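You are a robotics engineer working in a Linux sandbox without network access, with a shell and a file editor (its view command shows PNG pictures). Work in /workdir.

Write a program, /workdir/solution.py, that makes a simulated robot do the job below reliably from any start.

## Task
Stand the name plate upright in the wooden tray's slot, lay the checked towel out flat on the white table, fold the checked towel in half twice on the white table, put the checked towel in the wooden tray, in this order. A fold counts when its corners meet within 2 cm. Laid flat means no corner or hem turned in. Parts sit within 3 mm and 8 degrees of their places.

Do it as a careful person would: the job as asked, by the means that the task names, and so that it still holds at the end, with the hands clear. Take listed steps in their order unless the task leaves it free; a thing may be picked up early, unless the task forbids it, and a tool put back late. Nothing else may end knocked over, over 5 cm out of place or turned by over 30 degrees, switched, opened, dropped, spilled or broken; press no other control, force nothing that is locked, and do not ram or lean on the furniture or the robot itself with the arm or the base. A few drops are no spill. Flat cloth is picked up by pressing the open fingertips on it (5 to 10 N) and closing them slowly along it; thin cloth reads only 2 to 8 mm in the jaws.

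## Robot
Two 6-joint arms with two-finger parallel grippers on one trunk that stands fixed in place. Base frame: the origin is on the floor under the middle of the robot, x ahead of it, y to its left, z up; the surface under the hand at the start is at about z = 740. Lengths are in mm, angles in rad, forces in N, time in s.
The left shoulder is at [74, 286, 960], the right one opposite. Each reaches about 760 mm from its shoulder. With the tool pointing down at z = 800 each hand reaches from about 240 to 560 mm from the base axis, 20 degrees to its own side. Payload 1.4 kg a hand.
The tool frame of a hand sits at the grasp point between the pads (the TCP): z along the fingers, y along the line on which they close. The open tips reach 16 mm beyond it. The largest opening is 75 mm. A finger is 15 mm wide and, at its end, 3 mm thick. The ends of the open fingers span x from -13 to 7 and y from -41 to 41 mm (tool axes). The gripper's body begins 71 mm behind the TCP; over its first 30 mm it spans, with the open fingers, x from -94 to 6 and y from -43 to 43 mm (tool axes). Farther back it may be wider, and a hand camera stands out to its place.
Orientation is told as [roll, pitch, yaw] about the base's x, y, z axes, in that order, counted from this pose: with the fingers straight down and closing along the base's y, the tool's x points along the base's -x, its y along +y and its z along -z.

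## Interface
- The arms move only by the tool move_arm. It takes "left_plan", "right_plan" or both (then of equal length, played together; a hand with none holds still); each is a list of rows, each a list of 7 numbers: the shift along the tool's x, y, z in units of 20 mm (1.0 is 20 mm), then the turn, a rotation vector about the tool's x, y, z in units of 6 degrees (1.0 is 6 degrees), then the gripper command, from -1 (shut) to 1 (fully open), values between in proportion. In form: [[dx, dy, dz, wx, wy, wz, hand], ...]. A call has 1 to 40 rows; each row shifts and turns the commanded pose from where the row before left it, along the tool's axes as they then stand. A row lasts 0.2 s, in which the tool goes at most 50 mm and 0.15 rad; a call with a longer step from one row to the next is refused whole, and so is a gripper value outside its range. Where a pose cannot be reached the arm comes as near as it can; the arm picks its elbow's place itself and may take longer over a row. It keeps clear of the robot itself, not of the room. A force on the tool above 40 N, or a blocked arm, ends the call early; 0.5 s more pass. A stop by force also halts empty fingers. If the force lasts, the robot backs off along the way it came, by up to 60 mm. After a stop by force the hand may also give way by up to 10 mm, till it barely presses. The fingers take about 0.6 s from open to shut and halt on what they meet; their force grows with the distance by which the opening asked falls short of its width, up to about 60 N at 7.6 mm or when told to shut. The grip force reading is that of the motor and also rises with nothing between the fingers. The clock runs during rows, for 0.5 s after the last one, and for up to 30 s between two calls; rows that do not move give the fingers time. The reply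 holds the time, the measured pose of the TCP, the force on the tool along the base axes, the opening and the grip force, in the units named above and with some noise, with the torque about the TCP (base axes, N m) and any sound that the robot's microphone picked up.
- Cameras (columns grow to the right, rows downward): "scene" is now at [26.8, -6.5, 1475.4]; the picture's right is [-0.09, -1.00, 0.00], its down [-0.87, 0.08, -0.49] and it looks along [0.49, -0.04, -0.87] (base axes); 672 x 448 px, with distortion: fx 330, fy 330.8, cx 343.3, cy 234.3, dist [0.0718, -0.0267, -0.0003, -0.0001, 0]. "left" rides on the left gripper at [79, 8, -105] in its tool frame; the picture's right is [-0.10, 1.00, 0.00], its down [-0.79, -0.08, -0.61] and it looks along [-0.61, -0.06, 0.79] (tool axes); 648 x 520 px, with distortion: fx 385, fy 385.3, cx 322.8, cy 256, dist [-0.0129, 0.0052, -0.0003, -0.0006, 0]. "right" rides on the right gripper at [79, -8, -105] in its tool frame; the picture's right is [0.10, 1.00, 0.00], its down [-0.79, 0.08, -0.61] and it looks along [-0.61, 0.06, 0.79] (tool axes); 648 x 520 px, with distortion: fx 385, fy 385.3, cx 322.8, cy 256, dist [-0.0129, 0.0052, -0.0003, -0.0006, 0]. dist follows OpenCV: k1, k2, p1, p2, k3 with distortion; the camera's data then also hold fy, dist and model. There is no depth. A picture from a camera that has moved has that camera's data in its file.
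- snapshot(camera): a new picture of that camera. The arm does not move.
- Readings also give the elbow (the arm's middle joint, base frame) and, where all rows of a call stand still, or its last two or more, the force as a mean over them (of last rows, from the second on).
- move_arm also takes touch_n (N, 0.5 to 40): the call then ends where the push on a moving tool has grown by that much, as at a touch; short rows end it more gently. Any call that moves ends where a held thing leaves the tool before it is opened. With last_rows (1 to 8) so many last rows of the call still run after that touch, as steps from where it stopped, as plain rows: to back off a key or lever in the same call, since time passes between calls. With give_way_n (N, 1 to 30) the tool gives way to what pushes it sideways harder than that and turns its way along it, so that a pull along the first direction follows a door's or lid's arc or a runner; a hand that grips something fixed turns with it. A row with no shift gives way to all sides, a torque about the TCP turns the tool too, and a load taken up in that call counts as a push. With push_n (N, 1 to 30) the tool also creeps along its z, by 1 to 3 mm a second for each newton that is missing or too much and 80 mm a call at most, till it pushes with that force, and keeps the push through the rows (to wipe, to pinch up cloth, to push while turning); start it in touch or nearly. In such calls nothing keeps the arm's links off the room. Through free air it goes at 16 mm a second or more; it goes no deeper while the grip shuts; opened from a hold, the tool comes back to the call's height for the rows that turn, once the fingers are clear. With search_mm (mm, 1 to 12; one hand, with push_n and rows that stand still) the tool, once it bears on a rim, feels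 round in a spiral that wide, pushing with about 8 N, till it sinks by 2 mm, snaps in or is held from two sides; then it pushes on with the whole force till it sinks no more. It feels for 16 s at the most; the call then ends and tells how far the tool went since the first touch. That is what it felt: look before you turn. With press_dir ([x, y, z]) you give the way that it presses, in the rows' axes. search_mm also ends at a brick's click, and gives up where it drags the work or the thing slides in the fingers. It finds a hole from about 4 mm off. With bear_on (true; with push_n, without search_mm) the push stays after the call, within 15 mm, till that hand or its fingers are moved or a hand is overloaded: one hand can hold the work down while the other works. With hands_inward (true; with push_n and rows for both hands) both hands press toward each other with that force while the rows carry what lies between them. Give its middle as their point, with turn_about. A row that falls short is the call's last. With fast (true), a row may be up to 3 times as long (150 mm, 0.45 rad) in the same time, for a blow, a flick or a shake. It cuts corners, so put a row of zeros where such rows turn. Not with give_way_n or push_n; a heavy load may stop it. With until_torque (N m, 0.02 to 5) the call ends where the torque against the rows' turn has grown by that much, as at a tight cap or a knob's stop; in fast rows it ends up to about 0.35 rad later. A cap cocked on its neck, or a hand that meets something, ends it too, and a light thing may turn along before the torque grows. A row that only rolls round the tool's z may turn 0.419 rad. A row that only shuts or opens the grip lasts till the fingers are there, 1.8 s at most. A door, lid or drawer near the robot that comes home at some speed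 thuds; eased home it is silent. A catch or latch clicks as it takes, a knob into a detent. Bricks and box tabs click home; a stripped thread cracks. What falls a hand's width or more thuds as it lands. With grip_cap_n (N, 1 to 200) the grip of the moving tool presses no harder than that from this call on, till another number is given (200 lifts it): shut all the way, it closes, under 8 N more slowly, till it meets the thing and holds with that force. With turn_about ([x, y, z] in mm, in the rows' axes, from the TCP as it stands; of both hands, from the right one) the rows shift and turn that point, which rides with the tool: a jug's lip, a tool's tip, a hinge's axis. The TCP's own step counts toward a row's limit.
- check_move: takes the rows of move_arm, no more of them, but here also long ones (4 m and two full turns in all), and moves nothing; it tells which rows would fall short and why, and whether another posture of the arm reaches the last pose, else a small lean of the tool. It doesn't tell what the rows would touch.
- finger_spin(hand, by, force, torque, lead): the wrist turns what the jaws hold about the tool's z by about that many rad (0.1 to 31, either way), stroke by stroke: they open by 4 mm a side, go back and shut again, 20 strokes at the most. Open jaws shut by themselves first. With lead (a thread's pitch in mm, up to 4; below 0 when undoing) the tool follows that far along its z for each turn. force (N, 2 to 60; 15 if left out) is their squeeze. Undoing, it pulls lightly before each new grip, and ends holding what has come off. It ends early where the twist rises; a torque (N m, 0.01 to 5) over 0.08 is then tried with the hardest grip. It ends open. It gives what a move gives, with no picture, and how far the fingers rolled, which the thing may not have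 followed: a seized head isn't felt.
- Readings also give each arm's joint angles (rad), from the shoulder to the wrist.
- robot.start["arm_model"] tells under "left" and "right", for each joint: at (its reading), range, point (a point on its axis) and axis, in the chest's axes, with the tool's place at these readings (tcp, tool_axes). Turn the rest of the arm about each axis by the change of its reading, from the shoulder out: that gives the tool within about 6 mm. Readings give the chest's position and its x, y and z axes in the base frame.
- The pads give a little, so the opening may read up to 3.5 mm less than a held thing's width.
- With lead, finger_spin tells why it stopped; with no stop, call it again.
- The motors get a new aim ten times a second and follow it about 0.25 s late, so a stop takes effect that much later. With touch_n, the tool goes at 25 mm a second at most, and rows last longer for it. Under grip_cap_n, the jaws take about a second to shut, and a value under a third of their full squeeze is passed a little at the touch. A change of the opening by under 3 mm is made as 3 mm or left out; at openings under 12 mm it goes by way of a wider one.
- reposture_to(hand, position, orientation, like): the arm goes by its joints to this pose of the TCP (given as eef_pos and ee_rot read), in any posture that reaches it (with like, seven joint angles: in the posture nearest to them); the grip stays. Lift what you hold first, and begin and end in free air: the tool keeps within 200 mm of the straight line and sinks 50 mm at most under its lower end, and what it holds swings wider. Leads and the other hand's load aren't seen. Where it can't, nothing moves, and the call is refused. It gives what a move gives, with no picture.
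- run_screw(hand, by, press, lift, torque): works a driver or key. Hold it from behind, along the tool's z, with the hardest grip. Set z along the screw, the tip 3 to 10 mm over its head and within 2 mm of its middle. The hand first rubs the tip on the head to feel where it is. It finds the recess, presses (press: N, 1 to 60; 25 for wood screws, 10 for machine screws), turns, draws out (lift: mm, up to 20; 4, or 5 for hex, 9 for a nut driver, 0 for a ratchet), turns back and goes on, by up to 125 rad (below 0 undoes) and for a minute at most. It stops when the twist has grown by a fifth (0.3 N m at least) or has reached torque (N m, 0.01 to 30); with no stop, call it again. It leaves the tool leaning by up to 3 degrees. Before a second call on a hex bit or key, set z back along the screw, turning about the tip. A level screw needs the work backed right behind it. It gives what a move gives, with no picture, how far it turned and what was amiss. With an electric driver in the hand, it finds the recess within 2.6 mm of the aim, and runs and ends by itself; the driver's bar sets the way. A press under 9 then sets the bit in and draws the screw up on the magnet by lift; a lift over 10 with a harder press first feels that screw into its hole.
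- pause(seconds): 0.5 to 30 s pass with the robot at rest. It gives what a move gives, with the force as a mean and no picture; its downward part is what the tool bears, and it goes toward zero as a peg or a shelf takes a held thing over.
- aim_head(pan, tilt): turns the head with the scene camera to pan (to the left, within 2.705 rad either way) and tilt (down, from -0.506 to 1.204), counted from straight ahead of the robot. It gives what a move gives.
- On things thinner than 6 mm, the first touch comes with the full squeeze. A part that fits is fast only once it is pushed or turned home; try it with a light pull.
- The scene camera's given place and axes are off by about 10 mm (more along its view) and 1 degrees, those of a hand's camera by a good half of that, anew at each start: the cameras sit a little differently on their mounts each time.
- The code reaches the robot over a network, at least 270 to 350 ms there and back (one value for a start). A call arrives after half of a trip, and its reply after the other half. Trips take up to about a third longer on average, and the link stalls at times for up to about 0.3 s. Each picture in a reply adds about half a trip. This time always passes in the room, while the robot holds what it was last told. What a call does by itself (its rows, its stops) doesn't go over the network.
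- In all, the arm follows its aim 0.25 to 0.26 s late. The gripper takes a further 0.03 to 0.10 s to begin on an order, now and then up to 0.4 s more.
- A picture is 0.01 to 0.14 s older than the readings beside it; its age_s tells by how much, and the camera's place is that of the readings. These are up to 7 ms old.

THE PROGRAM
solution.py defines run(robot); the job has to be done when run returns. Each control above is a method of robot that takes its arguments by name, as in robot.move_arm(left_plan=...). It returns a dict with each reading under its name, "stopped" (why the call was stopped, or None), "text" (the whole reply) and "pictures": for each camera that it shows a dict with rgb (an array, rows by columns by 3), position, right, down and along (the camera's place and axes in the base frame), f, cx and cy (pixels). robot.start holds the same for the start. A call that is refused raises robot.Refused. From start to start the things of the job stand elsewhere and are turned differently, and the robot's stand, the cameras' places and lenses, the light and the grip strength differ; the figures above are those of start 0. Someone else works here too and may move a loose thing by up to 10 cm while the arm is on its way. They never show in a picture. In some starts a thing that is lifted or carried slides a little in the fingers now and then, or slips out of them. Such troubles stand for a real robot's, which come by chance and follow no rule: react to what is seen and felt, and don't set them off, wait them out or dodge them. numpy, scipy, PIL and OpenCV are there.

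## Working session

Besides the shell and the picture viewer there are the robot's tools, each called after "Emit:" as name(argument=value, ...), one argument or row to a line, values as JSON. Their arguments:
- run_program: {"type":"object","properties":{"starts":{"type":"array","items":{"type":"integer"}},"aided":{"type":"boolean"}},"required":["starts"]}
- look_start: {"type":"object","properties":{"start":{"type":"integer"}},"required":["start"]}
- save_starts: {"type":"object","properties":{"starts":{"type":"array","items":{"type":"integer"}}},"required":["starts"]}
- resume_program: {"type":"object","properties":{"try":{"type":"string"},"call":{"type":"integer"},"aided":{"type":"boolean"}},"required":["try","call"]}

Start 0 reads:
time: 0.0
left_eef_pos: [268.0, 54.5, 957.5]
left_ee_rot: [0.0, -0.005, -0.004]
left_wrist_force: [-0.7, 0.5, 0.9]
left_moment: [-0.02, -0.01, -0.01]
left_grip_width: 74.9
left_grip_force: 0.0
left_joint angles: [0.775, 0.305, 0.0, 1.56, 1.274, 1.574, 0.77]
left_elbow: [131.1, 230.8, 1212.2]
right_eef_pos: [292.6, -160.2, 996.1]
right_ee_rot: [0.005, 0.0, 0.001]
right_wrist_force: [0.0, -0.9, -0.6]
right_moment: [-0.01, -0.01, 0.0]
right_grip_width: 74.9
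right_grip_force: 0.1
right_joint angles: [0.466, 0.143, 0.0, 1.607, 1.389, 1.567, 0.464]
right_elbow: [112.1, -274.2, 1221.0]
chest position: [0.1, 0.1, 959.9]
chest axes: [[1.0, 0.0, 0.0], [0.0, 1.0, 0.0], [0.0, 0.0, 1.0]]
head pan, tilt: [-0.089, 1.061]
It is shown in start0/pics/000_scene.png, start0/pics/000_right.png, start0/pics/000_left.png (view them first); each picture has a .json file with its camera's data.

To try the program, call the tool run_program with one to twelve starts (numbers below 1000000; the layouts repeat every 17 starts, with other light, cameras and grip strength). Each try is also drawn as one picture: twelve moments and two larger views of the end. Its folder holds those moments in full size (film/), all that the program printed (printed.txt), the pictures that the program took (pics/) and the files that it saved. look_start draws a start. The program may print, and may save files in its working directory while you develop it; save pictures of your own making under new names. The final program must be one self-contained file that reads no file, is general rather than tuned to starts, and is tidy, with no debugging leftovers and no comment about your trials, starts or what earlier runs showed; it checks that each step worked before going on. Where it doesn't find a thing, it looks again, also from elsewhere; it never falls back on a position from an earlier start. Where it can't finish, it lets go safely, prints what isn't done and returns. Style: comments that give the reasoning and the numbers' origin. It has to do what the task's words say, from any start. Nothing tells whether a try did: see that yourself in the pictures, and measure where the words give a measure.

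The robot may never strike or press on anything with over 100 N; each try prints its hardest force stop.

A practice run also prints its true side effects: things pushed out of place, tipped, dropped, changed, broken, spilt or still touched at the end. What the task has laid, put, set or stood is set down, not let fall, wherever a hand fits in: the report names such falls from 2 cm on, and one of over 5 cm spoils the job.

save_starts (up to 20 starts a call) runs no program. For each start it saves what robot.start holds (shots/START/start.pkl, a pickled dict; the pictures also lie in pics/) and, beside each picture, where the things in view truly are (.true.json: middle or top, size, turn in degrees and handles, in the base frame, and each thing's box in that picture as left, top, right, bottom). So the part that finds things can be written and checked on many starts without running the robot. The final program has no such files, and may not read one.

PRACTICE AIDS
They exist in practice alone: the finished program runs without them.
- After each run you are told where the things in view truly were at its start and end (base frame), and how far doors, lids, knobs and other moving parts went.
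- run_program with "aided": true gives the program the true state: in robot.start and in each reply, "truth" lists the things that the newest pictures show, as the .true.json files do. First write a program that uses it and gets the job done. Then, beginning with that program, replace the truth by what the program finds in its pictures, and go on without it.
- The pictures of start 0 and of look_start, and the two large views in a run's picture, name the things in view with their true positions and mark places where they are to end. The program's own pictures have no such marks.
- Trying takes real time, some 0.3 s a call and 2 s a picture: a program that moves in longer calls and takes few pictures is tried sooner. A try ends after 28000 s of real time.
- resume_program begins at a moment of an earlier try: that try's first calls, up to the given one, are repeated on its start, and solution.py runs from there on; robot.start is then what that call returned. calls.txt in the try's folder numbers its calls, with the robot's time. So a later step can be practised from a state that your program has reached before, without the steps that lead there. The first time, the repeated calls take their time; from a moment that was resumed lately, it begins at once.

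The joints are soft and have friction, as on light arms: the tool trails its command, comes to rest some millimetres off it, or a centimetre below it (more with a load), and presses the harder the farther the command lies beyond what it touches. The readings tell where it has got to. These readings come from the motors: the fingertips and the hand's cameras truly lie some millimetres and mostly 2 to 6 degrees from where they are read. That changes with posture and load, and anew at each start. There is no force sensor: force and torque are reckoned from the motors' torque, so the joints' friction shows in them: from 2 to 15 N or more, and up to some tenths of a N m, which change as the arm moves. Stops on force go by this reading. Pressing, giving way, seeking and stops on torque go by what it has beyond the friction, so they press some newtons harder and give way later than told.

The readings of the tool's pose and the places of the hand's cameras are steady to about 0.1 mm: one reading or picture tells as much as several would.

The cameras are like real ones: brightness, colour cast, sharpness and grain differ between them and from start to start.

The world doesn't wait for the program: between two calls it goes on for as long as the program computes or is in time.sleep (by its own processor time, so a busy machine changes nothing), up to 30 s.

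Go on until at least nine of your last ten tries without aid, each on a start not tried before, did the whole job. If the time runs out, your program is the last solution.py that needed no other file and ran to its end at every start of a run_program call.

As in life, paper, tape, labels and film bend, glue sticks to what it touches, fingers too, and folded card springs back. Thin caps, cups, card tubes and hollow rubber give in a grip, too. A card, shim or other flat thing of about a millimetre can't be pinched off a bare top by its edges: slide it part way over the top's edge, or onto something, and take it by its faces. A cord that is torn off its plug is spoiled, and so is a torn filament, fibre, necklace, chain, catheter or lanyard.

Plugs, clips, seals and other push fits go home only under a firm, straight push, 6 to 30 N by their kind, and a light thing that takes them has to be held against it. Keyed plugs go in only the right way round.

```bash
cd /workdir; ls -laR . | head -50; cat start0/pics/*.json; nproc; free -g; python3 -c "import cv2, scipy, numpy, sys; print(cv2.__version__, scipy.__version__, numpy.__version__, sys.version)"
```

```text
.:
total 16
drwxr-xr-x  4 agent agent 4096 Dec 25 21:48 .
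drwxr-xr-x 22 root  root  4096 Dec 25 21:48 ..
drwxr-xr-x  2 agent agent 4096 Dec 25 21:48 pics
drwxr-xr-x  3 agent agent 4096 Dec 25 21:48 start0

./pics:
total 8
drwxr-xr-x 2 agent agent 4096 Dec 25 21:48 .
drwxr-xr-x 4 agent agent 4096 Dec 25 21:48 ..

./start0:
total 12
drwxr-xr-x 3 agent agent 4096 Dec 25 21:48 .
drwxr-xr-x 4 agent agent 4096 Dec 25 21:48 ..
drwxr-xr-x 2 agent agent 4096 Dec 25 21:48 pics

./start0/pics:
total 1108
drwxr-xr-x 2 agent agent   4096 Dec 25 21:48 .
drwxr-xr-x 3 agent agent   4096 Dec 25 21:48 ..
-rw-r--r-- 1 agent agent    276 Jan  1  1970 000_left.json
-rw-r--r-- 1 agent agent 332029 Jan  1  1970 000_left.png
-rw-r--r-- 1 agent agent    277 Jan  1  1970 000_right.json
-rw-r--r-- 1 agent agent 431426 Jan  1  1970 000_right.png
-rw-r--r-- 1 agent agent    274 Jan  1  1970 000_scene.json
-rw-r--r-- 1 agent agent 343931 Jan  1  1970 000_scene.png
{"position": [189.0, 62.5, 1061.9], "right": [0.1016, 0.9948, 0.0017], "down": [0.7837, -0.0812, 0.6159], "along": [0.6128, -0.0612, -0.7879], "f": 385.0, "cx": 322.8, "cy": 256.0, "fy": 385.3, "dist": [-0.0129, 0.0052, -0.0003, -0.0006, 0], "model": "radial", "age_s": 0.016}{"position": [214.0, -169.0, 1101.8], "right": [-0.0988, 0.9951, 0.0054], "down": [0.7869, 0.0749, 0.6125], "along": [0.6092, 0.0648, -0.7904], "f": 385.0, "cx": 322.8, "cy": 256.0, "fy": 385.3, "dist": [-0.0129, 0.0052, -0.0003, -0.0006, 0], "model": "radial", "age_s": 0.047}{"position": [26.8, -6.5, 1475.4], "right": [-0.0898, -0.996, 0.0], "down": [-0.8698, 0.0784, -0.4872], "along": [0.4852, -0.0437, -0.8733], "f": 330.0, "cx": 343.3, "cy": 234.3, "fy": 330.8, "dist": [0.0718, -0.0267, -0.0003, -0.0001, 0], "model": "radial", "age_s": 0.017}2
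               total        used        free      shared  buff/cache   available
Mem:               3           0           3           0           0           3
Swap:              0           0           0
4.12.0 1.16.1 2.3.5 3.13.15 (main, Aug  5 2026, 12:25:43) [GCC 15.3.0]
```

View /workdir/start0/pics/000_scene.png

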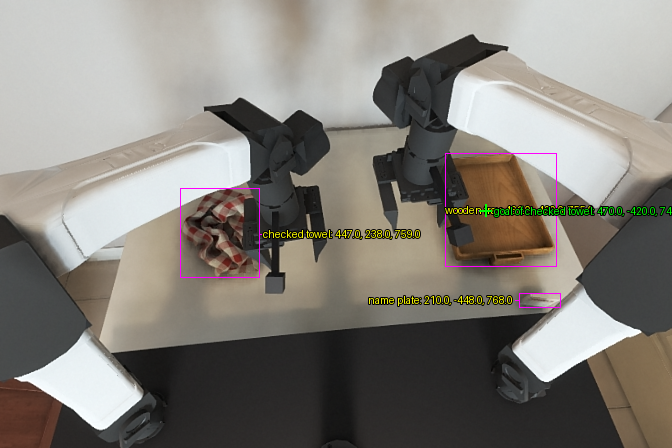

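View /workdir/start0/pics/000_right.png

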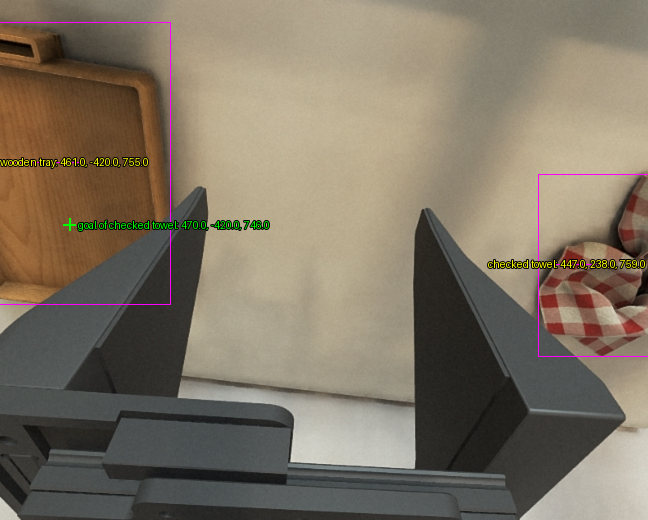

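View /workdir/start0/pics/000_left.png

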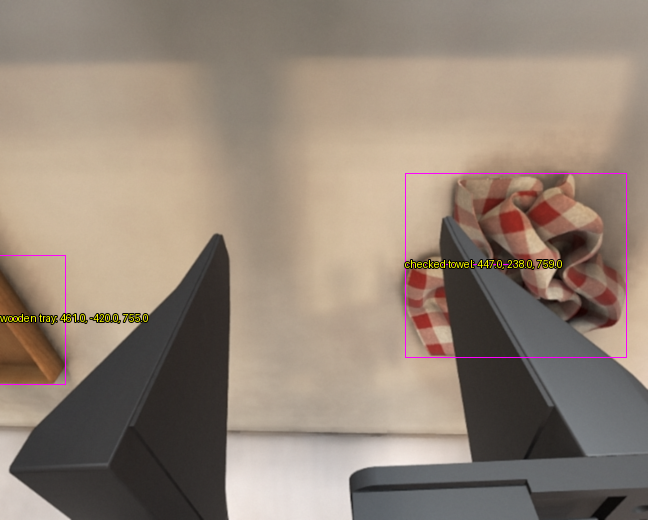

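Emit:
save_starts(
  starts=[0,1,2,3,4,5,6,7,8,9,10,11,12,13,14,15,16],
)

```text
shots/0: start.pkl, pics/000_scene.true.json, pics/000_right.true.json, pics/000_left.true.json
shots/1: start.pkl, pics/000_scene.true.json, pics/000_right.true.json, pics/000_left.true.json
shots/2: start.pkl, pics/000_scene.true.json, pics/000_right.true.json, pics/000_left.true.json
shots/3: start.pkl, pics/000_scene.true.json, pics/000_right.true.json, pics/000_left.true.json
shots/4: start.pkl, pics/000_scene.true.json, pics/000_right.true.json, pics/000_left.true.json
shots/5: start.pkl, pics/000_scene.true.json, pics/000_right.true.json, pics/000_left.true.json
shots/6: start.pkl, pics/000_scene.true.json, pics/000_right.true.json, pics/000_left.true.json
shots/7: start.pkl, pics/000_scene.true.json, pics/000_right.true.json, pics/000_left.true.json
shots/8: start.pkl, pics/000_scene.true.json, pics/000_right.true.json, pics/000_left.true.json
shots/9: start.pkl, pics/000_scene.true.json, pics/000_right.true.json, pics/000_left.true.json
shots/10: start.pkl, pics/000_scene.true.json, pics/000_right.true.json, pics/000_left.true.json
shots/11: start.pkl, pics/000_scene.true.json, pics/000_right.true.json, pics/000_left.true.json
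shots/12: start.pkl, pics/000_scene.true.json, pics/000_right.true.json, pics/000_left.true.json
shots/13: start.pkl, pics/000_scene.true.json, pics/000_right.true.json, pics/000_left.true.json
shots/14: start.pkl, pics/000_scene.true.json, pics/000_right.true.json, pics/000_left.true.json
shots/15: start.pkl, pics/000_scene.true.json, pics/000_right.true.json, pics/000_left.true.json
shots/16: start.pkl, pics/000_scene.true.json, pics/000_right.true.json, pics/000_left.true.json
```

```bash
cd /workdir; ls shots/0 shots/0/pics; cat shots/0/pics/000_scene.true.json; echo; python3 -c "
import pickle
d=pickle.load(open('shots/0/start.pkl','rb'))
for k,v in d.items():
    if k=='pictures':
        for c,p in v.items():
            print(c,{a:(b if a!='rgb' else b.shape) for a,b in p.items()})
    else: print(k,':',v)
"; for i in $(seq 0 16); do echo $i; cat shots/$i/pics/000_scene.true.json; echo; done
```

```text
shots/0:
pics
start.pkl

shots/0/pics:
000_left.json
000_left.png
000_left.true.json
000_right.json
000_right.png
000_right.true.json
000_scene.json
000_scene.png
000_scene.true.json
{"time_s": 0.0, "things": [{"name": "name plate", "centre": [210.0, -448.0, 768.0], "size": [56.0, 8.0, 56.0], "yaw": -102.0, "tilt": 0, "foot_top_z": [740.0, 796.0], "box": [519, 293, 560, 307]}, {"name": "checked towel", "centre": [447.0, 238.0, 759.0], "corners": [[459.0, 349.0, 754.0], [340.0, 160.0, 756.0], [504.0, 135.0, 744.0], [608.0, 287.0, 741.0]], "top_z": 798.0, "own_corners": [[408.0, 245.0, 741.0], [339.0, 164.0, 770.0], [445.0, 144.0, 741.0], [608.0, 287.0, 741.0]], "lies_open": 0.3, "box": [180, 188, 259, 277]}, {"name": "white table", "top": [480.0, -55.0, 740.0], "size": [1070.0, 590.0], "yaw": -90.0}, {"name": "linen tray", "top": [470.0, -420.0, 746.0], "size": [213.0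, 278.0], "yaw": -90.0}, {"name": "wooden tray", "centre": [461.0, -420.0, 755.0], "size": [225.0, 308.0, 30.0], "yaw": -90.0, "tilt": 0, "foot_top_z": [740.0, 770.0], "box": [445, 153, 556, 266]}]}
stopped : None
text : time: 0.0
left_eef_pos: [268.0, 54.5, 957.5]
left_ee_rot: [0.0, -0.005, -0.004]
left_wrist_force: [-0.7, 0.5, 0.9]
left_moment: [-0.02, -0.01, -0.01]
left_grip_width: 74.9
left_grip_force: 0.0
left_joint angles: [0.775, 0.305, 0.0, 1.56, 1.274, 1.574, 0.77]
left_elbow: [131.1, 230.8, 1212.2]
right_eef_pos: [292.6, -160.2, 996.1]
right_ee_rot: [0.005, 0.0, 0.001]
right_wrist_force: [0.0, -0.9, -0.6]
right_moment: [-0.01, -0.01, 0.0]
right_grip_width: 74.9
right_grip_force: 0.1
right_joint angles: [0.466, 0.143, 0.0, 1.607, 1.389, 1.567, 0.464]
right_elbow: [112.1, -274.2, 1221.0]
chest position: [0.1, 0.1, 959.9]
chest axes: [[1.0, 0.0, 0.0], [0.0, 1.0, 0.0], [0.0, 0.0, 1.0]]
head pan, tilt: [-0.089, 1.061]
time : 0.0
left_eef_pos : [268.0, 54.5, 957.5]
left_ee_rot : [0.0, -0.005, -0.004]
left_wrist_force : [-0.7, 0.5, 0.9]
left_moment : [-0.02, -0.01, -0.01]
left_grip_width : 74.9
left_grip_force : 0.0
left_joint angles : [0.775, 0.305, 0.0, 1.56, 1.274, 1.574, 0.77]
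left_elbow : [131.1, 230.8, 1212.2]
right_eef_pos : [292.6, -160.2, 996.1]
right_ee_rot : [0.005, 0.0, 0.001]
right_wrist_force : [0.0, -0.9, -0.6]
right_moment : [-0.01, -0.01, 0.0]
right_grip_width : 74.9
right_grip_force : 0.1
right_joint angles : [0.466, 0.143, 0.0, 1.607, 1.389, 1.567, 0.464]
right_elbow : [112.1, -274.2, 1221.0]
chest position : [0.1, 0.1, 959.9]
chest axes : [[1.0, 0.0, 0.0], [0.0, 1.0, 0.0], [0.0, 0.0, 1.0]]
head pan, tilt : [-0.089, 1.061]
scene {'position': array([  26.8,   -6.5, 1475.4]), 'right': array([-0.0898, -0.996 ,  0.    ]), 'down': array([-0.8698,  0.0784, -0.4872]), 'along': array([ 0.4852, -0.0437, -0.8733]), 'f': 330.0, 'cx': 343.3, 'cy': 234.3, 'fy': 330.8, 'dist': array([ 0.0718, -0.0267, -0.0003, -0.0001,  0.    ]), 'model': 'radial', 'age_s': 0.017, 'rgb': (448, 672, 3)}
right {'position': array([ 214. , -169. , 1101.8]), 'right': array([-0.0988,  0.9951,  0.0054]), 'down': array([0.7869, 0.0749, 0.6125]), 'along': array([ 0.6092,  0.0648, -0.7904]), 'f': 385.0, 'cx': 322.8, 'cy': 256.0, 'fy': 385.3, 'dist': array([-0.0129,  0.0052, -0.0003, -0.0006,  0.    ]), 'model': 'radial', 'age_s': 0.047, 'rgb': (520, 648, 3)}
left {'position': array([ 189. ,   62.5, 1061.9]), 'right': array([0.1016, 0.9948, 0.0017]), 'down': array([ 0.7837, -0.0812,  0.6159]), 'along': array([ 0.6128, -0.0612, -0.7879]), 'f': 385.0, 'cx': 322.8, 'cy': 256.0, 'fy': 385.3, 'dist': array([-0.0129,  0.0052, -0.0003, -0.0006,  0.    ]), 'model': 'radial', 'age_s': 0.016, 'rgb': (520, 648, 3)}
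arm_model : {'left': {'at': [0.77405, 0.30491, 0.0, 1.56032, 1.27357, 1.57446, 0.77004], 'range': [[-2.58309, 3.01942], [-1.53589, 2.05949], [0.0, 0.0], [0.03491, 3.05433], [-1.53589, 1.53589], [0.03491, 3.10669], [-2.05949, 2.05949]], 'point': [[60.0, 300.0, -40.9], [74.3, 286.0, 0.0], [74.3, 286.0, 0.0], [131.0, 230.6, 251.8], [311.1, 54.5, 238.1], [339.5, 26.8, 164.2], [311.4, 54.4, 128.8]], 'axis': [[0.0, 0.0, -1.0], [0.6991, 0.715, 0.0], [0.0, 0.0, 0.0], [0.6991, 0.715, 0.0], [0.6991, 0.715, 0.0], [0.715, -0.6991, 0.0028], [-0.0046, -0.0007, 1.0]], 'slides': [False, False, False, False, False, False, False], 'tcp': [268.0, 54.7, -2.4], 'tool_axes': [[-1.0, 0.004, -0.0046], [0.004, 1.0, 0.0007], [0.0046, 0.0007, -1.0]]}, 'right': {'at': [0.46565, 0.14364, 0.0, 1.60727, 1.38876, 1.56661, 0.46408], 'range': [[-2.58309, 3.01942], [-1.53589, 2.05949], [0.0, 0.0], [0.03491, 3.05433], [-1.53589, 1.53589], [0.03491, 3.10669], [-2.05949, 2.05949]], 'point': [[60.0, -300.0, -40.9], [77.9, -291.0, 0.0], [77.9, -291.0, 0.0], [111.6, -274.0, 261.3], [336.6, -161.0, 276.4], [372.0, -143.2, 202.5], [336.7, -160.8, 167.1]], 'axis': [[0.0, 0.0, 1.0], [-0.4491, 0.8935, 0.0], [0.0, 0.0, 0.0], [-0.4491, 0.8935, 0.0], [-0.4491, 0.8935, 0.0], [-0.8935, -0.4491, -0.0021], [0.0, 0.0046, -1.0]], 'slides': [False, False, False, False, False, False, False], 'tcp': [292.7, -160.2, 36.1], 'tool_axes': [[-1.0, -0.0016, 0.0], [-0.0016, 1.0, 0.0046], [0.0, 0.0046, -1.0]]}}
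0
{"time_s": 0.0, "things": [{"name": "name plate", "centre": [210.0, -448.0, 768.0], "size": [56.0, 8.0, 56.0], "yaw": -102.0, "tilt": 0, "foot_top_z": [740.0, 796.0], "box": [519, 293, 560, 307]}, {"name": "checked towel", "centre": [447.0, 238.0, 759.0], "corners": [[459.0, 349.0, 754.0], [340.0, 160.0, 756.0], [504.0, 135.0, 744.0], [608.0, 287.0, 741.0]], "top_z": 798.0, "own_corners": [[408.0, 245.0, 741.0], [339.0, 164.0, 770.0], [445.0, 144.0, 741.0], [608.0, 287.0, 741.0]], "lies_open": 0.3, "box": [180, 188, 259, 277]}, {"name": "white table", "top": [480.0, -55.0, 740.0], "size": [1070.0, 590.0], "yaw": -90.0}, {"name": "linen tray", "top": [470.0, -420.0, 746.0], "size": [213.0, 278.0], "yaw": -90.0}, {"name": "wooden tray", "centre": [461.0, -420.0, 755.0], "size": [225.0, 308.0, 30.0], "yaw": -90.0, "tilt": 0, "foot_top_z": [740.0, 770.0], "box": [445, 153, 556, 266]}]}
1
{"time_s": 0.0, "things": [{"name": "name plate", "centre": [319.0, -364.0, 768.0], "size": [56.0, 8.0, 56.0], "yaw": -89.0, "tilt": 0, "foot_top_z": [740.0, 796.0], "box": [470, 275, 503, 290]}, {"name": "checked towel", "centre": [547.0, 238.0, 759.0], "corners": [[559.0, 349.0, 754.0], [440.0, 160.0, 756.0], [604.0, 135.0, 744.0], [708.0, 287.0, 741.0]], "top_z": 798.0, "own_corners": [[508.0, 245.0, 741.0], [439.0, 164.0, 770.0], [545.0, 144.0, 741.0], [708.0, 287.0, 741.0]], "lies_open": 0.3, "box": [201, 188, 271, 267]}, {"name": "white table", "top": [580.0, -55.0, 740.0], "size": [1070.0, 590.0], "yaw": -90.0}, {"name": "linen tray", "top": [570.0, -420.0, 746.0], "size": [213.0, 278.0], "yaw": -90.0}, {"name": "wooden tray", "centre": [561.0, -420.0, 755.0], "size": [225.0, 308.0, 30.0], "yaw": -90.0, "tilt": 0, "foot_top_z": [740.0, 770.0], "box": [442, 159, 537, 255]}]}
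2
{"time_s": 0.0, "things": [{"name": "name plate", "centre": [257.0, -493.0, 768.0], "size": [56.0, 8.0, 56.0], "yaw": -78.0, "tilt": 0, "foot_top_z": [740.0, 796.0], "box": [502, 254, 533, 271]}, {"name": "checked towel", "centre": [447.0, 238.0, 759.0], "corners": [[459.0, 349.0, 754.0], [340.0, 160.0, 756.0], [504.0, 135.0, 744.0], [608.0, 287.0, 741.0]], "top_z": 798.0, "own_corners": [[408.0, 245.0, 741.0], [339.0, 164.0, 770.0], [445.0, 144.0, 741.0], [608.0, 287.0, 741.0]], "lies_open": 0.3, "box": [211, 193, 283, 270]}, {"name": "white table", "top": [480.0, -55.0, 740.0], "size": [1070.0, 590.0], "yaw": -90.0}, {"name": "linen tray", "top": [470.0, -420.0, 746.0], "size": [213.0, 278.0], "yaw": -90.0}, {"name": "wooden tray", "centre": [461.0, -420.0, 755.0], "size": [225.0, 308.0, 30.0], "yaw": -90.0, "tilt": 0, "foot_top_z": [740.0, 770.0], "box": [415, 161, 520, 254]}]}
3
{"time_s": 0.0, "things": [{"name": "name plate", "centre": [210.0, -361.0, 768.0], "size": [56.0, 8.0, 56.0], "yaw": -75.0, "tilt": 0, "foot_top_z": [740.0, 796.0], "box": [460, 270, 491, 289]}, {"name": "checked towel", "centre": [397.0, 238.0, 759.0], "corners": [[409.0, 349.0, 754.0], [290.0, 160.0, 756.0], [454.0, 135.0, 744.0], [558.0, 287.0, 741.0]], "top_z": 798.0, "own_corners": [[358.0, 245.0, 741.0], [289.0, 164.0, 770.0], [395.0, 144.0, 741.0], [558.0, 287.0, 741.0]], "lies_open": 0.3, "box": [179, 194, 263, 286]}, {"name": "white table", "top": [430.0, -55.0, 740.0], "size": [1070.0, 590.0], "yaw": -90.0}, {"name": "linen tray", "top": [420.0, -420.0, 746.0], "size": [213.0, 278.0], "yaw": -90.0}, {"name": "wooden tray", "centre": [411.0, -420.0, 755.0], "size": [225.0, 308.0, 30.0], "yaw": -90.0, "tilt": 0, "foot_top_z": [740.0, 770.0], "box": [421, 155, 534, 264]}]}
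4
{"time_s": 0.0, "things": [{"name": "name plate", "centre": [249.0, -356.0, 768.0], "size": [56.0, 8.0, 56.0], "yaw": -122.0, "tilt": 0, "foot_top_z": [740.0, 796.0], "box": [540, 305, 584, 334]}, {"name": "checked towel", "centre": [447.0, 388.0, 759.0], "corners": [[459.0, 499.0, 754.0], [340.0, 310.0, 756.0], [504.0, 285.0, 744.0], [608.0, 437.0, 741.0]], "top_z": 798.0, "own_corners": [[408.0, 395.0, 741.0], [339.0, 314.0, 770.0], [445.0, 294.0, 741.0], [608.0, 437.0, 741.0]], "lies_open": 0.3, "box": [200, 126, 288, 220]}, {"name": "white table", "top": [480.0, 95.0, 740.0], "size": [1070.0, 590.0], "yaw": -90.0}, {"name": "linen tray", "top": [470.0, -270.0, 746.0], "size": [213.0, 278.0], "yaw": -90.0}, {"name": "wooden tray", "centre": [461.0, -270.0, 755.0], "size": [225.0, 308.0, 30.0], "yaw": -90.0, "tilt": 0, "foot_top_z": [740.0, 770.0], "box": [457, 164, 573, 290]}]}
5
{"time_s": 0.0, "things": [{"name": "name plate", "centre": [238.0, -357.0, 768.0], "size": [56.0, 8.0, 56.0], "yaw": -58.0, "tilt": 0, "foot_top_z": [740.0, 796.0], "box": [465, 282, 491, 304]}, {"name": "checked towel", "centre": [447.0, 238.0, 759.0], "corners": [[459.0, 349.0, 754.0], [340.0, 160.0, 756.0], [504.0, 135.0, 744.0], [608.0, 287.0, 741.0]], "top_z": 798.0, "own_corners": [[408.0, 245.0, 741.0], [339.0, 164.0, 770.0], [445.0, 144.0, 741.0], [608.0, 287.0, 741.0]], "lies_open": 0.3, "box": [206, 201, 276, 277]}, {"name": "white table", "top": [480.0, -55.0, 740.0], "size": [1070.0, 590.0], "yaw": -90.0}, {"name": "linen tray", "top": [470.0, -420.0, 746.0], "size": [213.0, 278.0], "yaw": -90.0}, {"name": "wooden tray", "centre": [461.0, -420.0, 755.0], "size": [225.0, 308.0, 30.0], "yaw": -90.0, "tilt": 0, "foot_top_z": [740.0, 770.0], "box": [423, 173, 533, 272]}]}
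6
{"time_s": 0.0, "things": [{"name": "name plate", "centre": [207.0, -370.0, 768.0], "size": [56.0, 8.0, 56.0], "yaw": -91.0, "tilt": 0, "foot_top_z": [740.0, 796.0], "box": [479, 309, 514, 319]}, {"name": "checked towel", "centre": [447.0, 288.0, 759.0], "corners": [[459.0, 399.0, 754.0], [340.0, 210.0, 756.0], [504.0, 185.0, 744.0], [608.0, 337.0, 741.0]], "top_z": 798.0, "own_corners": [[408.0, 295.0, 741.0], [339.0, 214.0, 770.0], [445.0, 194.0, 741.0], [608.0, 337.0, 741.0]], "lies_open": 0.3, "box": [204, 201, 282, 280]}, {"name": "white table", "top": [480.0, -5.0, 740.0], "size": [1070.0, 590.0], "yaw": -90.0}, {"name": "linen tray", "top": [470.0, -370.0, 746.0], "size": [213.0, 278.0], "yaw": -90.0}, {"name": "wooden tray", "centre": [461.0, -370.0, 755.0], "size": [225.0, 308.0, 30.0], "yaw": -90.0, "tilt": 0, "foot_top_z": [740.0, 770.0], "box": [426, 184, 523, 280]}]}
7
{"time_s": 0.0, "things": [{"name": "name plate", "centre": [358.0, -180.0, 768.0], "size": [56.0, 8.0, 56.0], "yaw": -115.0, "tilt": 0, "foot_top_z": [740.0, 796.0], "box": [392, 273, 415, 286]}, {"name": "checked towel", "centre": [547.0, 388.0, 759.0], "corners": [[559.0, 499.0, 754.0], [440.0, 310.0, 756.0], [604.0, 285.0, 744.0], [708.0, 437.0, 741.0]], "top_z": 798.0, "own_corners": [[508.0, 395.0, 741.0], [439.0, 314.0, 770.0], [545.0, 294.0, 741.0], [708.0, 437.0, 741.0]], "lies_open": 0.3, "box": [189, 188, 236, 254]}, {"name": "white table", "top": [580.0, 95.0, 740.0], "size": [1070.0, 590.0], "yaw": -90.0}, {"name": "linen tray", "top": [570.0, -270.0, 746.0], "size": [213.0, 278.0], "yaw": -90.0}, {"name": "wooden tray", "centre": [561.0, -270.0, 755.0], "size": [225.0, 308.0, 30.0], "yaw": -90.0, "tilt": 0, "foot_top_z": [740.0, 770.0], "box": [390, 194, 467, 268]}]}
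8
{"time_s": 0.0, "things": [{"name": "name plate", "centre": [329.0, -442.0, 768.0], "size": [56.0, 8.0, 56.0], "yaw": -107.0, "tilt": 0, "foot_top_z": [740.0, 796.0], "box": [454, 226, 484, 240]}, {"name": "checked towel", "centre": [497.0, 188.0, 759.0], "corners": [[509.0, 299.0, 754.0], [390.0, 110.0, 756.0], [554.0, 85.0, 744.0], [658.0, 237.0, 741.0]], "top_z": 798.0, "own_corners": [[458.0, 195.0, 741.0], [389.0, 114.0, 770.0], [495.0, 94.0, 741.0], [658.0, 237.0, 741.0]], "lies_open": 0.3, "box": [179, 186, 252, 265]}, {"name": "white table", "top": [530.0, -105.0, 740.0], "size": [1070.0, 590.0], "yaw": -90.0}, {"name": "linen tray", "top": [520.0, -470.0, 746.0], "size": [213.0, 278.0], "yaw": -90.0}, {"name": "wooden tray", "centre": [511.0, -470.0, 755.0], "size": [225.0, 308.0, 30.0], "yaw": -90.0, "tilt": 0, "foot_top_z": [740.0, 770.0], "box": [398, 135, 511, 230]}]}
9
{"time_s": 0.0, "things": [{"name": "name plate", "centre": [276.0, -302.0, 768.0], "size": [56.0, 8.0, 56.0], "yaw": -74.0, "tilt": 0, "foot_top_z": [740.0, 796.0], "box": [457, 288, 489, 305]}, {"name": "checked towel", "centre": [497.0, 288.0, 759.0], "corners": [[509.0, 399.0, 754.0], [390.0, 210.0, 756.0], [554.0, 185.0, 744.0], [658.0, 337.0, 741.0]], "top_z": 798.0, "own_corners": [[458.0, 295.0, 741.0], [389.0, 214.0, 770.0], [495.0, 194.0, 741.0], [658.0, 337.0, 741.0]], "lies_open": 0.3, "box": [199, 176, 281, 256]}, {"name": "white table", "top": [530.0, -5.0, 740.0], "size": [1070.0, 590.0], "yaw": -90.0}, {"name": "linen tray", "top": [520.0, -370.0, 746.0], "size": [213.0, 278.0], "yaw": -90.0}, {"name": "wooden tray", "centre": [511.0, -370.0, 755.0], "size": [225.0, 308.0, 30.0], "yaw": -90.0, "tilt": 0, "foot_top_z": [740.0, 770.0], "box": [437, 169, 539, 270]}]}
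10
{"time_s": 0.0, "things": [{"name": "name plate", "centre": [228.0, -358.0, 768.0], "size": [56.0, 8.0, 56.0], "yaw": -73.0, "tilt": 0, "foot_top_z": [740.0, 796.0], "box": [480, 267, 513, 279]}, {"name": "checked towel", "centre": [397.0, 388.0, 759.0], "corners": [[409.0, 499.0, 754.0], [290.0, 310.0, 756.0], [454.0, 285.0, 744.0], [558.0, 437.0, 741.0]], "top_z": 798.0, "own_corners": [[358.0, 395.0, 741.0], [289.0, 314.0, 770.0], [395.0, 294.0, 741.0], [558.0, 437.0, 741.0]], "lies_open": 0.3, "box": [187, 140, 266, 224]}, {"name": "white table", "top": [430.0, 95.0, 740.0], "size": [1070.0, 590.0], "yaw": -90.0}, {"name": "linen tray", "top": [420.0, -270.0, 746.0], "size": [213.0, 278.0], "yaw": -90.0}, {"name": "wooden tray", "centre": [411.0, -270.0, 755.0], "size": [225.0, 308.0, 30.0], "yaw": -90.0, "tilt": 0, "foot_top_z": [740.0, 770.0], "box": [412, 153, 505, 262]}]}
11
{"time_s": 0.0, "things": [{"name": "name plate", "centre": [181.0, -220.0, 768.0], "size": [56.0, 8.0, 56.0], "yaw": -94.0, "tilt": 0, "foot_top_z": [740.0, 796.0], "box": [461, 329, 497, 341]}, {"name": "checked towel", "centre": [397.0, 388.0, 759.0], "corners": [[409.0, 499.0, 754.0], [290.0, 310.0, 756.0], [454.0, 285.0, 744.0], [558.0, 437.0, 741.0]], "top_z": 798.0, "own_corners": [[358.0, 395.0, 741.0], [289.0, 314.0, 770.0], [395.0, 294.0, 741.0], [558.0, 437.0, 741.0]], "lies_open": 0.3, "box": [178, 135, 272, 237]}, {"name": "white table", "top": [430.0, 95.0, 740.0], "size": [1070.0, 590.0], "yaw": -90.0}, {"name": "linen tray", "top": [420.0, -270.0, 746.0], "size": [213.0, 278.0], "yaw": -90.0}, {"name": "wooden tray", "centre": [411.0, -270.0, 755.0], "size": [225.0, 308.0, 30.0], "yaw": -90.0, "tilt": 0, "foot_top_z": [740.0, 770.0], "box": [445, 175, 564, 313]}]}
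12
{"time_s": 0.0, "things": [{"name": "name plate", "centre": [221.0, -362.0, 768.0], "size": [56.0, 8.0, 56.0], "yaw": -64.0, "tilt": 0, "foot_top_z": [740.0, 796.0], "box": [501, 312, 536, 333]}, {"name": "checked towel", "centre": [447.0, 288.0, 759.0], "corners": [[459.0, 399.0, 754.0], [340.0, 210.0, 756.0], [504.0, 185.0, 744.0], [608.0, 337.0, 741.0]], "top_z": 798.0, "own_corners": [[408.0, 295.0, 741.0], [339.0, 214.0, 770.0], [445.0, 194.0, 741.0], [608.0, 337.0, 741.0]], "lies_open": 0.3, "box": [202, 183, 287, 270]}, {"name": "white table", "top": [480.0, -5.0, 740.0], "size": [1070.0, 590.0], "yaw": -90.0}, {"name": "linen tray", "top": [470.0, -370.0, 746.0], "size": [213.0, 278.0], "yaw": -90.0}, {"name": "wooden tray", "centre": [461.0, -370.0, 755.0], "size": [225.0, 308.0, 30.0], "yaw": -90.0, "tilt": 0, "foot_top_z": [740.0, 770.0], "box": [449, 179, 561, 289]}]}
13
{"time_s": 0.0, "things": [{"name": "name plate", "centre": [269.0, -336.0, 768.0], "size": [56.0, 8.0, 56.0], "yaw": -80.0, "tilt": 0, "foot_top_z": [740.0, 796.0], "box": [504, 312, 543, 323]}, {"name": "checked towel", "centre": [447.0, 388.0, 759.0], "corners": [[459.0, 499.0, 754.0], [340.0, 310.0, 756.0], [504.0, 285.0, 744.0], [608.0, 437.0, 741.0]], "top_z": 798.0, "own_corners": [[408.0, 395.0, 741.0], [339.0, 314.0, 770.0], [445.0, 294.0, 741.0], [608.0, 437.0, 741.0]], "lies_open": 0.3, "box": [210, 167, 287, 248]}, {"name": "white table", "top": [480.0, 95.0, 740.0], "size": [1070.0, 590.0], "yaw": -90.0}, {"name": "linen tray", "top": [470.0, -270.0, 746.0], "size": [213.0, 278.0], "yaw": -90.0}, {"name": "wooden tray", "centre": [461.0, -270.0, 755.0], "size": [225.0, 308.0, 30.0], "yaw": -90.0, "tilt": 0, "foot_top_z": [740.0, 770.0], "box": [439, 191, 541, 303]}]}
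14
{"time_s": 0.0, "things": [{"name": "name plate", "centre": [335.0, -290.0, 768.0], "size": [56.0, 8.0, 56.0], "yaw": -83.0, "tilt": 0, "foot_top_z": [740.0, 796.0], "box": [454, 303, 483, 315]}, {"name": "checked towel", "centre": [547.0, 338.0, 759.0], "corners": [[559.0, 449.0, 754.0], [440.0, 260.0, 756.0], [604.0, 235.0, 744.0], [708.0, 387.0, 741.0]], "top_z": 798.0, "own_corners": [[508.0, 345.0, 741.0], [439.0, 264.0, 770.0], [545.0, 244.0, 741.0], [708.0, 387.0, 741.0]], "lies_open": 0.3, "box": [227, 200, 285, 265]}, {"name": "white table", "top": [580.0, 45.0, 740.0], "size": [1070.0, 590.0], "yaw": -90.0}, {"name": "linen tray", "top": [570.0, -320.0, 746.0], "size": [213.0, 278.0], "yaw": -90.0}, {"name": "wooden tray", "centre": [561.0, -320.0, 755.0], "size": [225.0, 308.0, 30.0], "yaw": -90.0, "tilt": 0, "foot_top_z": [740.0, 770.0], "box": [428, 212, 513, 291]}]}
15
{"time_s": 0.0, "things": [{"name": "name plate", "centre": [215.0, -257.0, 768.0], "size": [56.0, 8.0, 56.0], "yaw": -102.0, "tilt": 0, "foot_top_z": [740.0, 796.0], "box": [448, 282, 479, 298]}, {"name": "checked towel", "centre": [447.0, 338.0, 759.0], "corners": [[459.0, 449.0, 754.0], [340.0, 260.0, 756.0], [504.0, 235.0, 744.0], [608.0, 387.0, 741.0]], "top_z": 798.0, "own_corners": [[408.0, 345.0, 741.0], [339.0, 264.0, 770.0], [445.0, 244.0, 741.0], [608.0, 387.0, 741.0]], "lies_open": 0.3, "box": [237, 142, 306, 217]}, {"name": "white table", "top": [480.0, 45.0, 740.0], "size": [1070.0, 590.0], "yaw": -90.0}, {"name": "linen tray", "top": [470.0, -320.0, 746.0], "size": [213.0, 278.0], "yaw": -90.0}, {"name": "wooden tray", "centre": [461.0, -320.0, 755.0], "size": [225.0, 308.0, 30.0], "yaw": -90.0, "tilt": 0, "foot_top_z": [740.0, 770.0], "box": [442, 163, 533, 267]}]}
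16
{"time_s": 0.0, "things": [{"name": "name plate", "centre": [251.0, -455.0, 768.0], "size": [56.0, 8.0, 56.0], "yaw": -66.0, "tilt": 0, "foot_top_z": [740.0, 796.0], "box": [505, 286, 536, 307]}, {"name": "checked towel", "centre": [447.0, 238.0, 759.0], "corners": [[459.0, 349.0, 754.0], [340.0, 160.0, 756.0], [504.0, 135.0, 744.0], [608.0, 287.0, 741.0]], "top_z": 798.0, "own_corners": [[408.0, 245.0, 741.0], [339.0, 164.0, 770.0], [445.0, 144.0, 741.0], [608.0, 287.0, 741.0]], "lies_open": 0.3, "box": [199, 202, 283, 287]}, {"name": "white table", "top": [480.0, -55.0, 740.0], "size": [1070.0, 590.0], "yaw": -90.0}, {"name": "linen tray", "top": [470.0, -420.0, 746.0], "size": [213.0, 278.0], "yaw": -90.0}, {"name": "wooden tray", "centre": [461.0, -420.0, 755.0], "size": [225.0, 308.0, 30.0], "yaw": -90.0, "tilt": 0, "foot_top_z": [740.0, 770.0], "box": [425, 180, 538, 282]}]}
```

```bash
cd /workdir; mkdir -p tmp tools; cat > tools/mont.py <<'E'
import sys, cv2, numpy as np
def mont(ims, cols, scale=1.0, labels=None):
    ims=[cv2.resize(i,None,fx=scale,fy=scale,interpolation=cv2.INTER_AREA if scale<1 else cv2.INTER_CUBIC) for i in ims]
    h=max(i.shape[0] for i in ims); w=max(i.shape[1] for i in ims)
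    rows=(len(ims)+cols-1)//cols
    out=np.zeros((rows*h,cols*w,3),np.uint8)
    for k,i in enumerate(ims):
        r,c=divmod(k,cols)
        if i.ndim==2: i=cv2.cvtColor(i,cv2.COLOR_GRAY2BGR)
        out[r*h:r*h+i.shape[0],c*w:c*w+i.shape[1]]=i
        if labels: cv2.putText(out,str(labels[k]),(c*w+4,r*h+16),cv2.FONT_HERSHEY_SIMPLEX,0.5,(0,255,255),1,cv2.LINE_AA)
    return out
if __name__=='__main__':
    out,cols,scale=sys.argv[1],int(sys.argv[2]),float(sys.argv[3])
    fs=sys.argv[4:]
    cv2.imwrite(out,mont([cv2.imread(f) for f in fs],cols,scale,[f[-28:] for f in fs]))
E
python3 tools/mont.py tmp/a.png 3 0.9 $(for i in $(seq 0 8); do echo shots/$i/pics/000_scene.png; done); python3 tools/mont.py tmp/b.png 3 0.9 $(for i in $(seq 9 16); do echo shots/$i/pics/000_scene.png; done)
```

```text
(no output)
```

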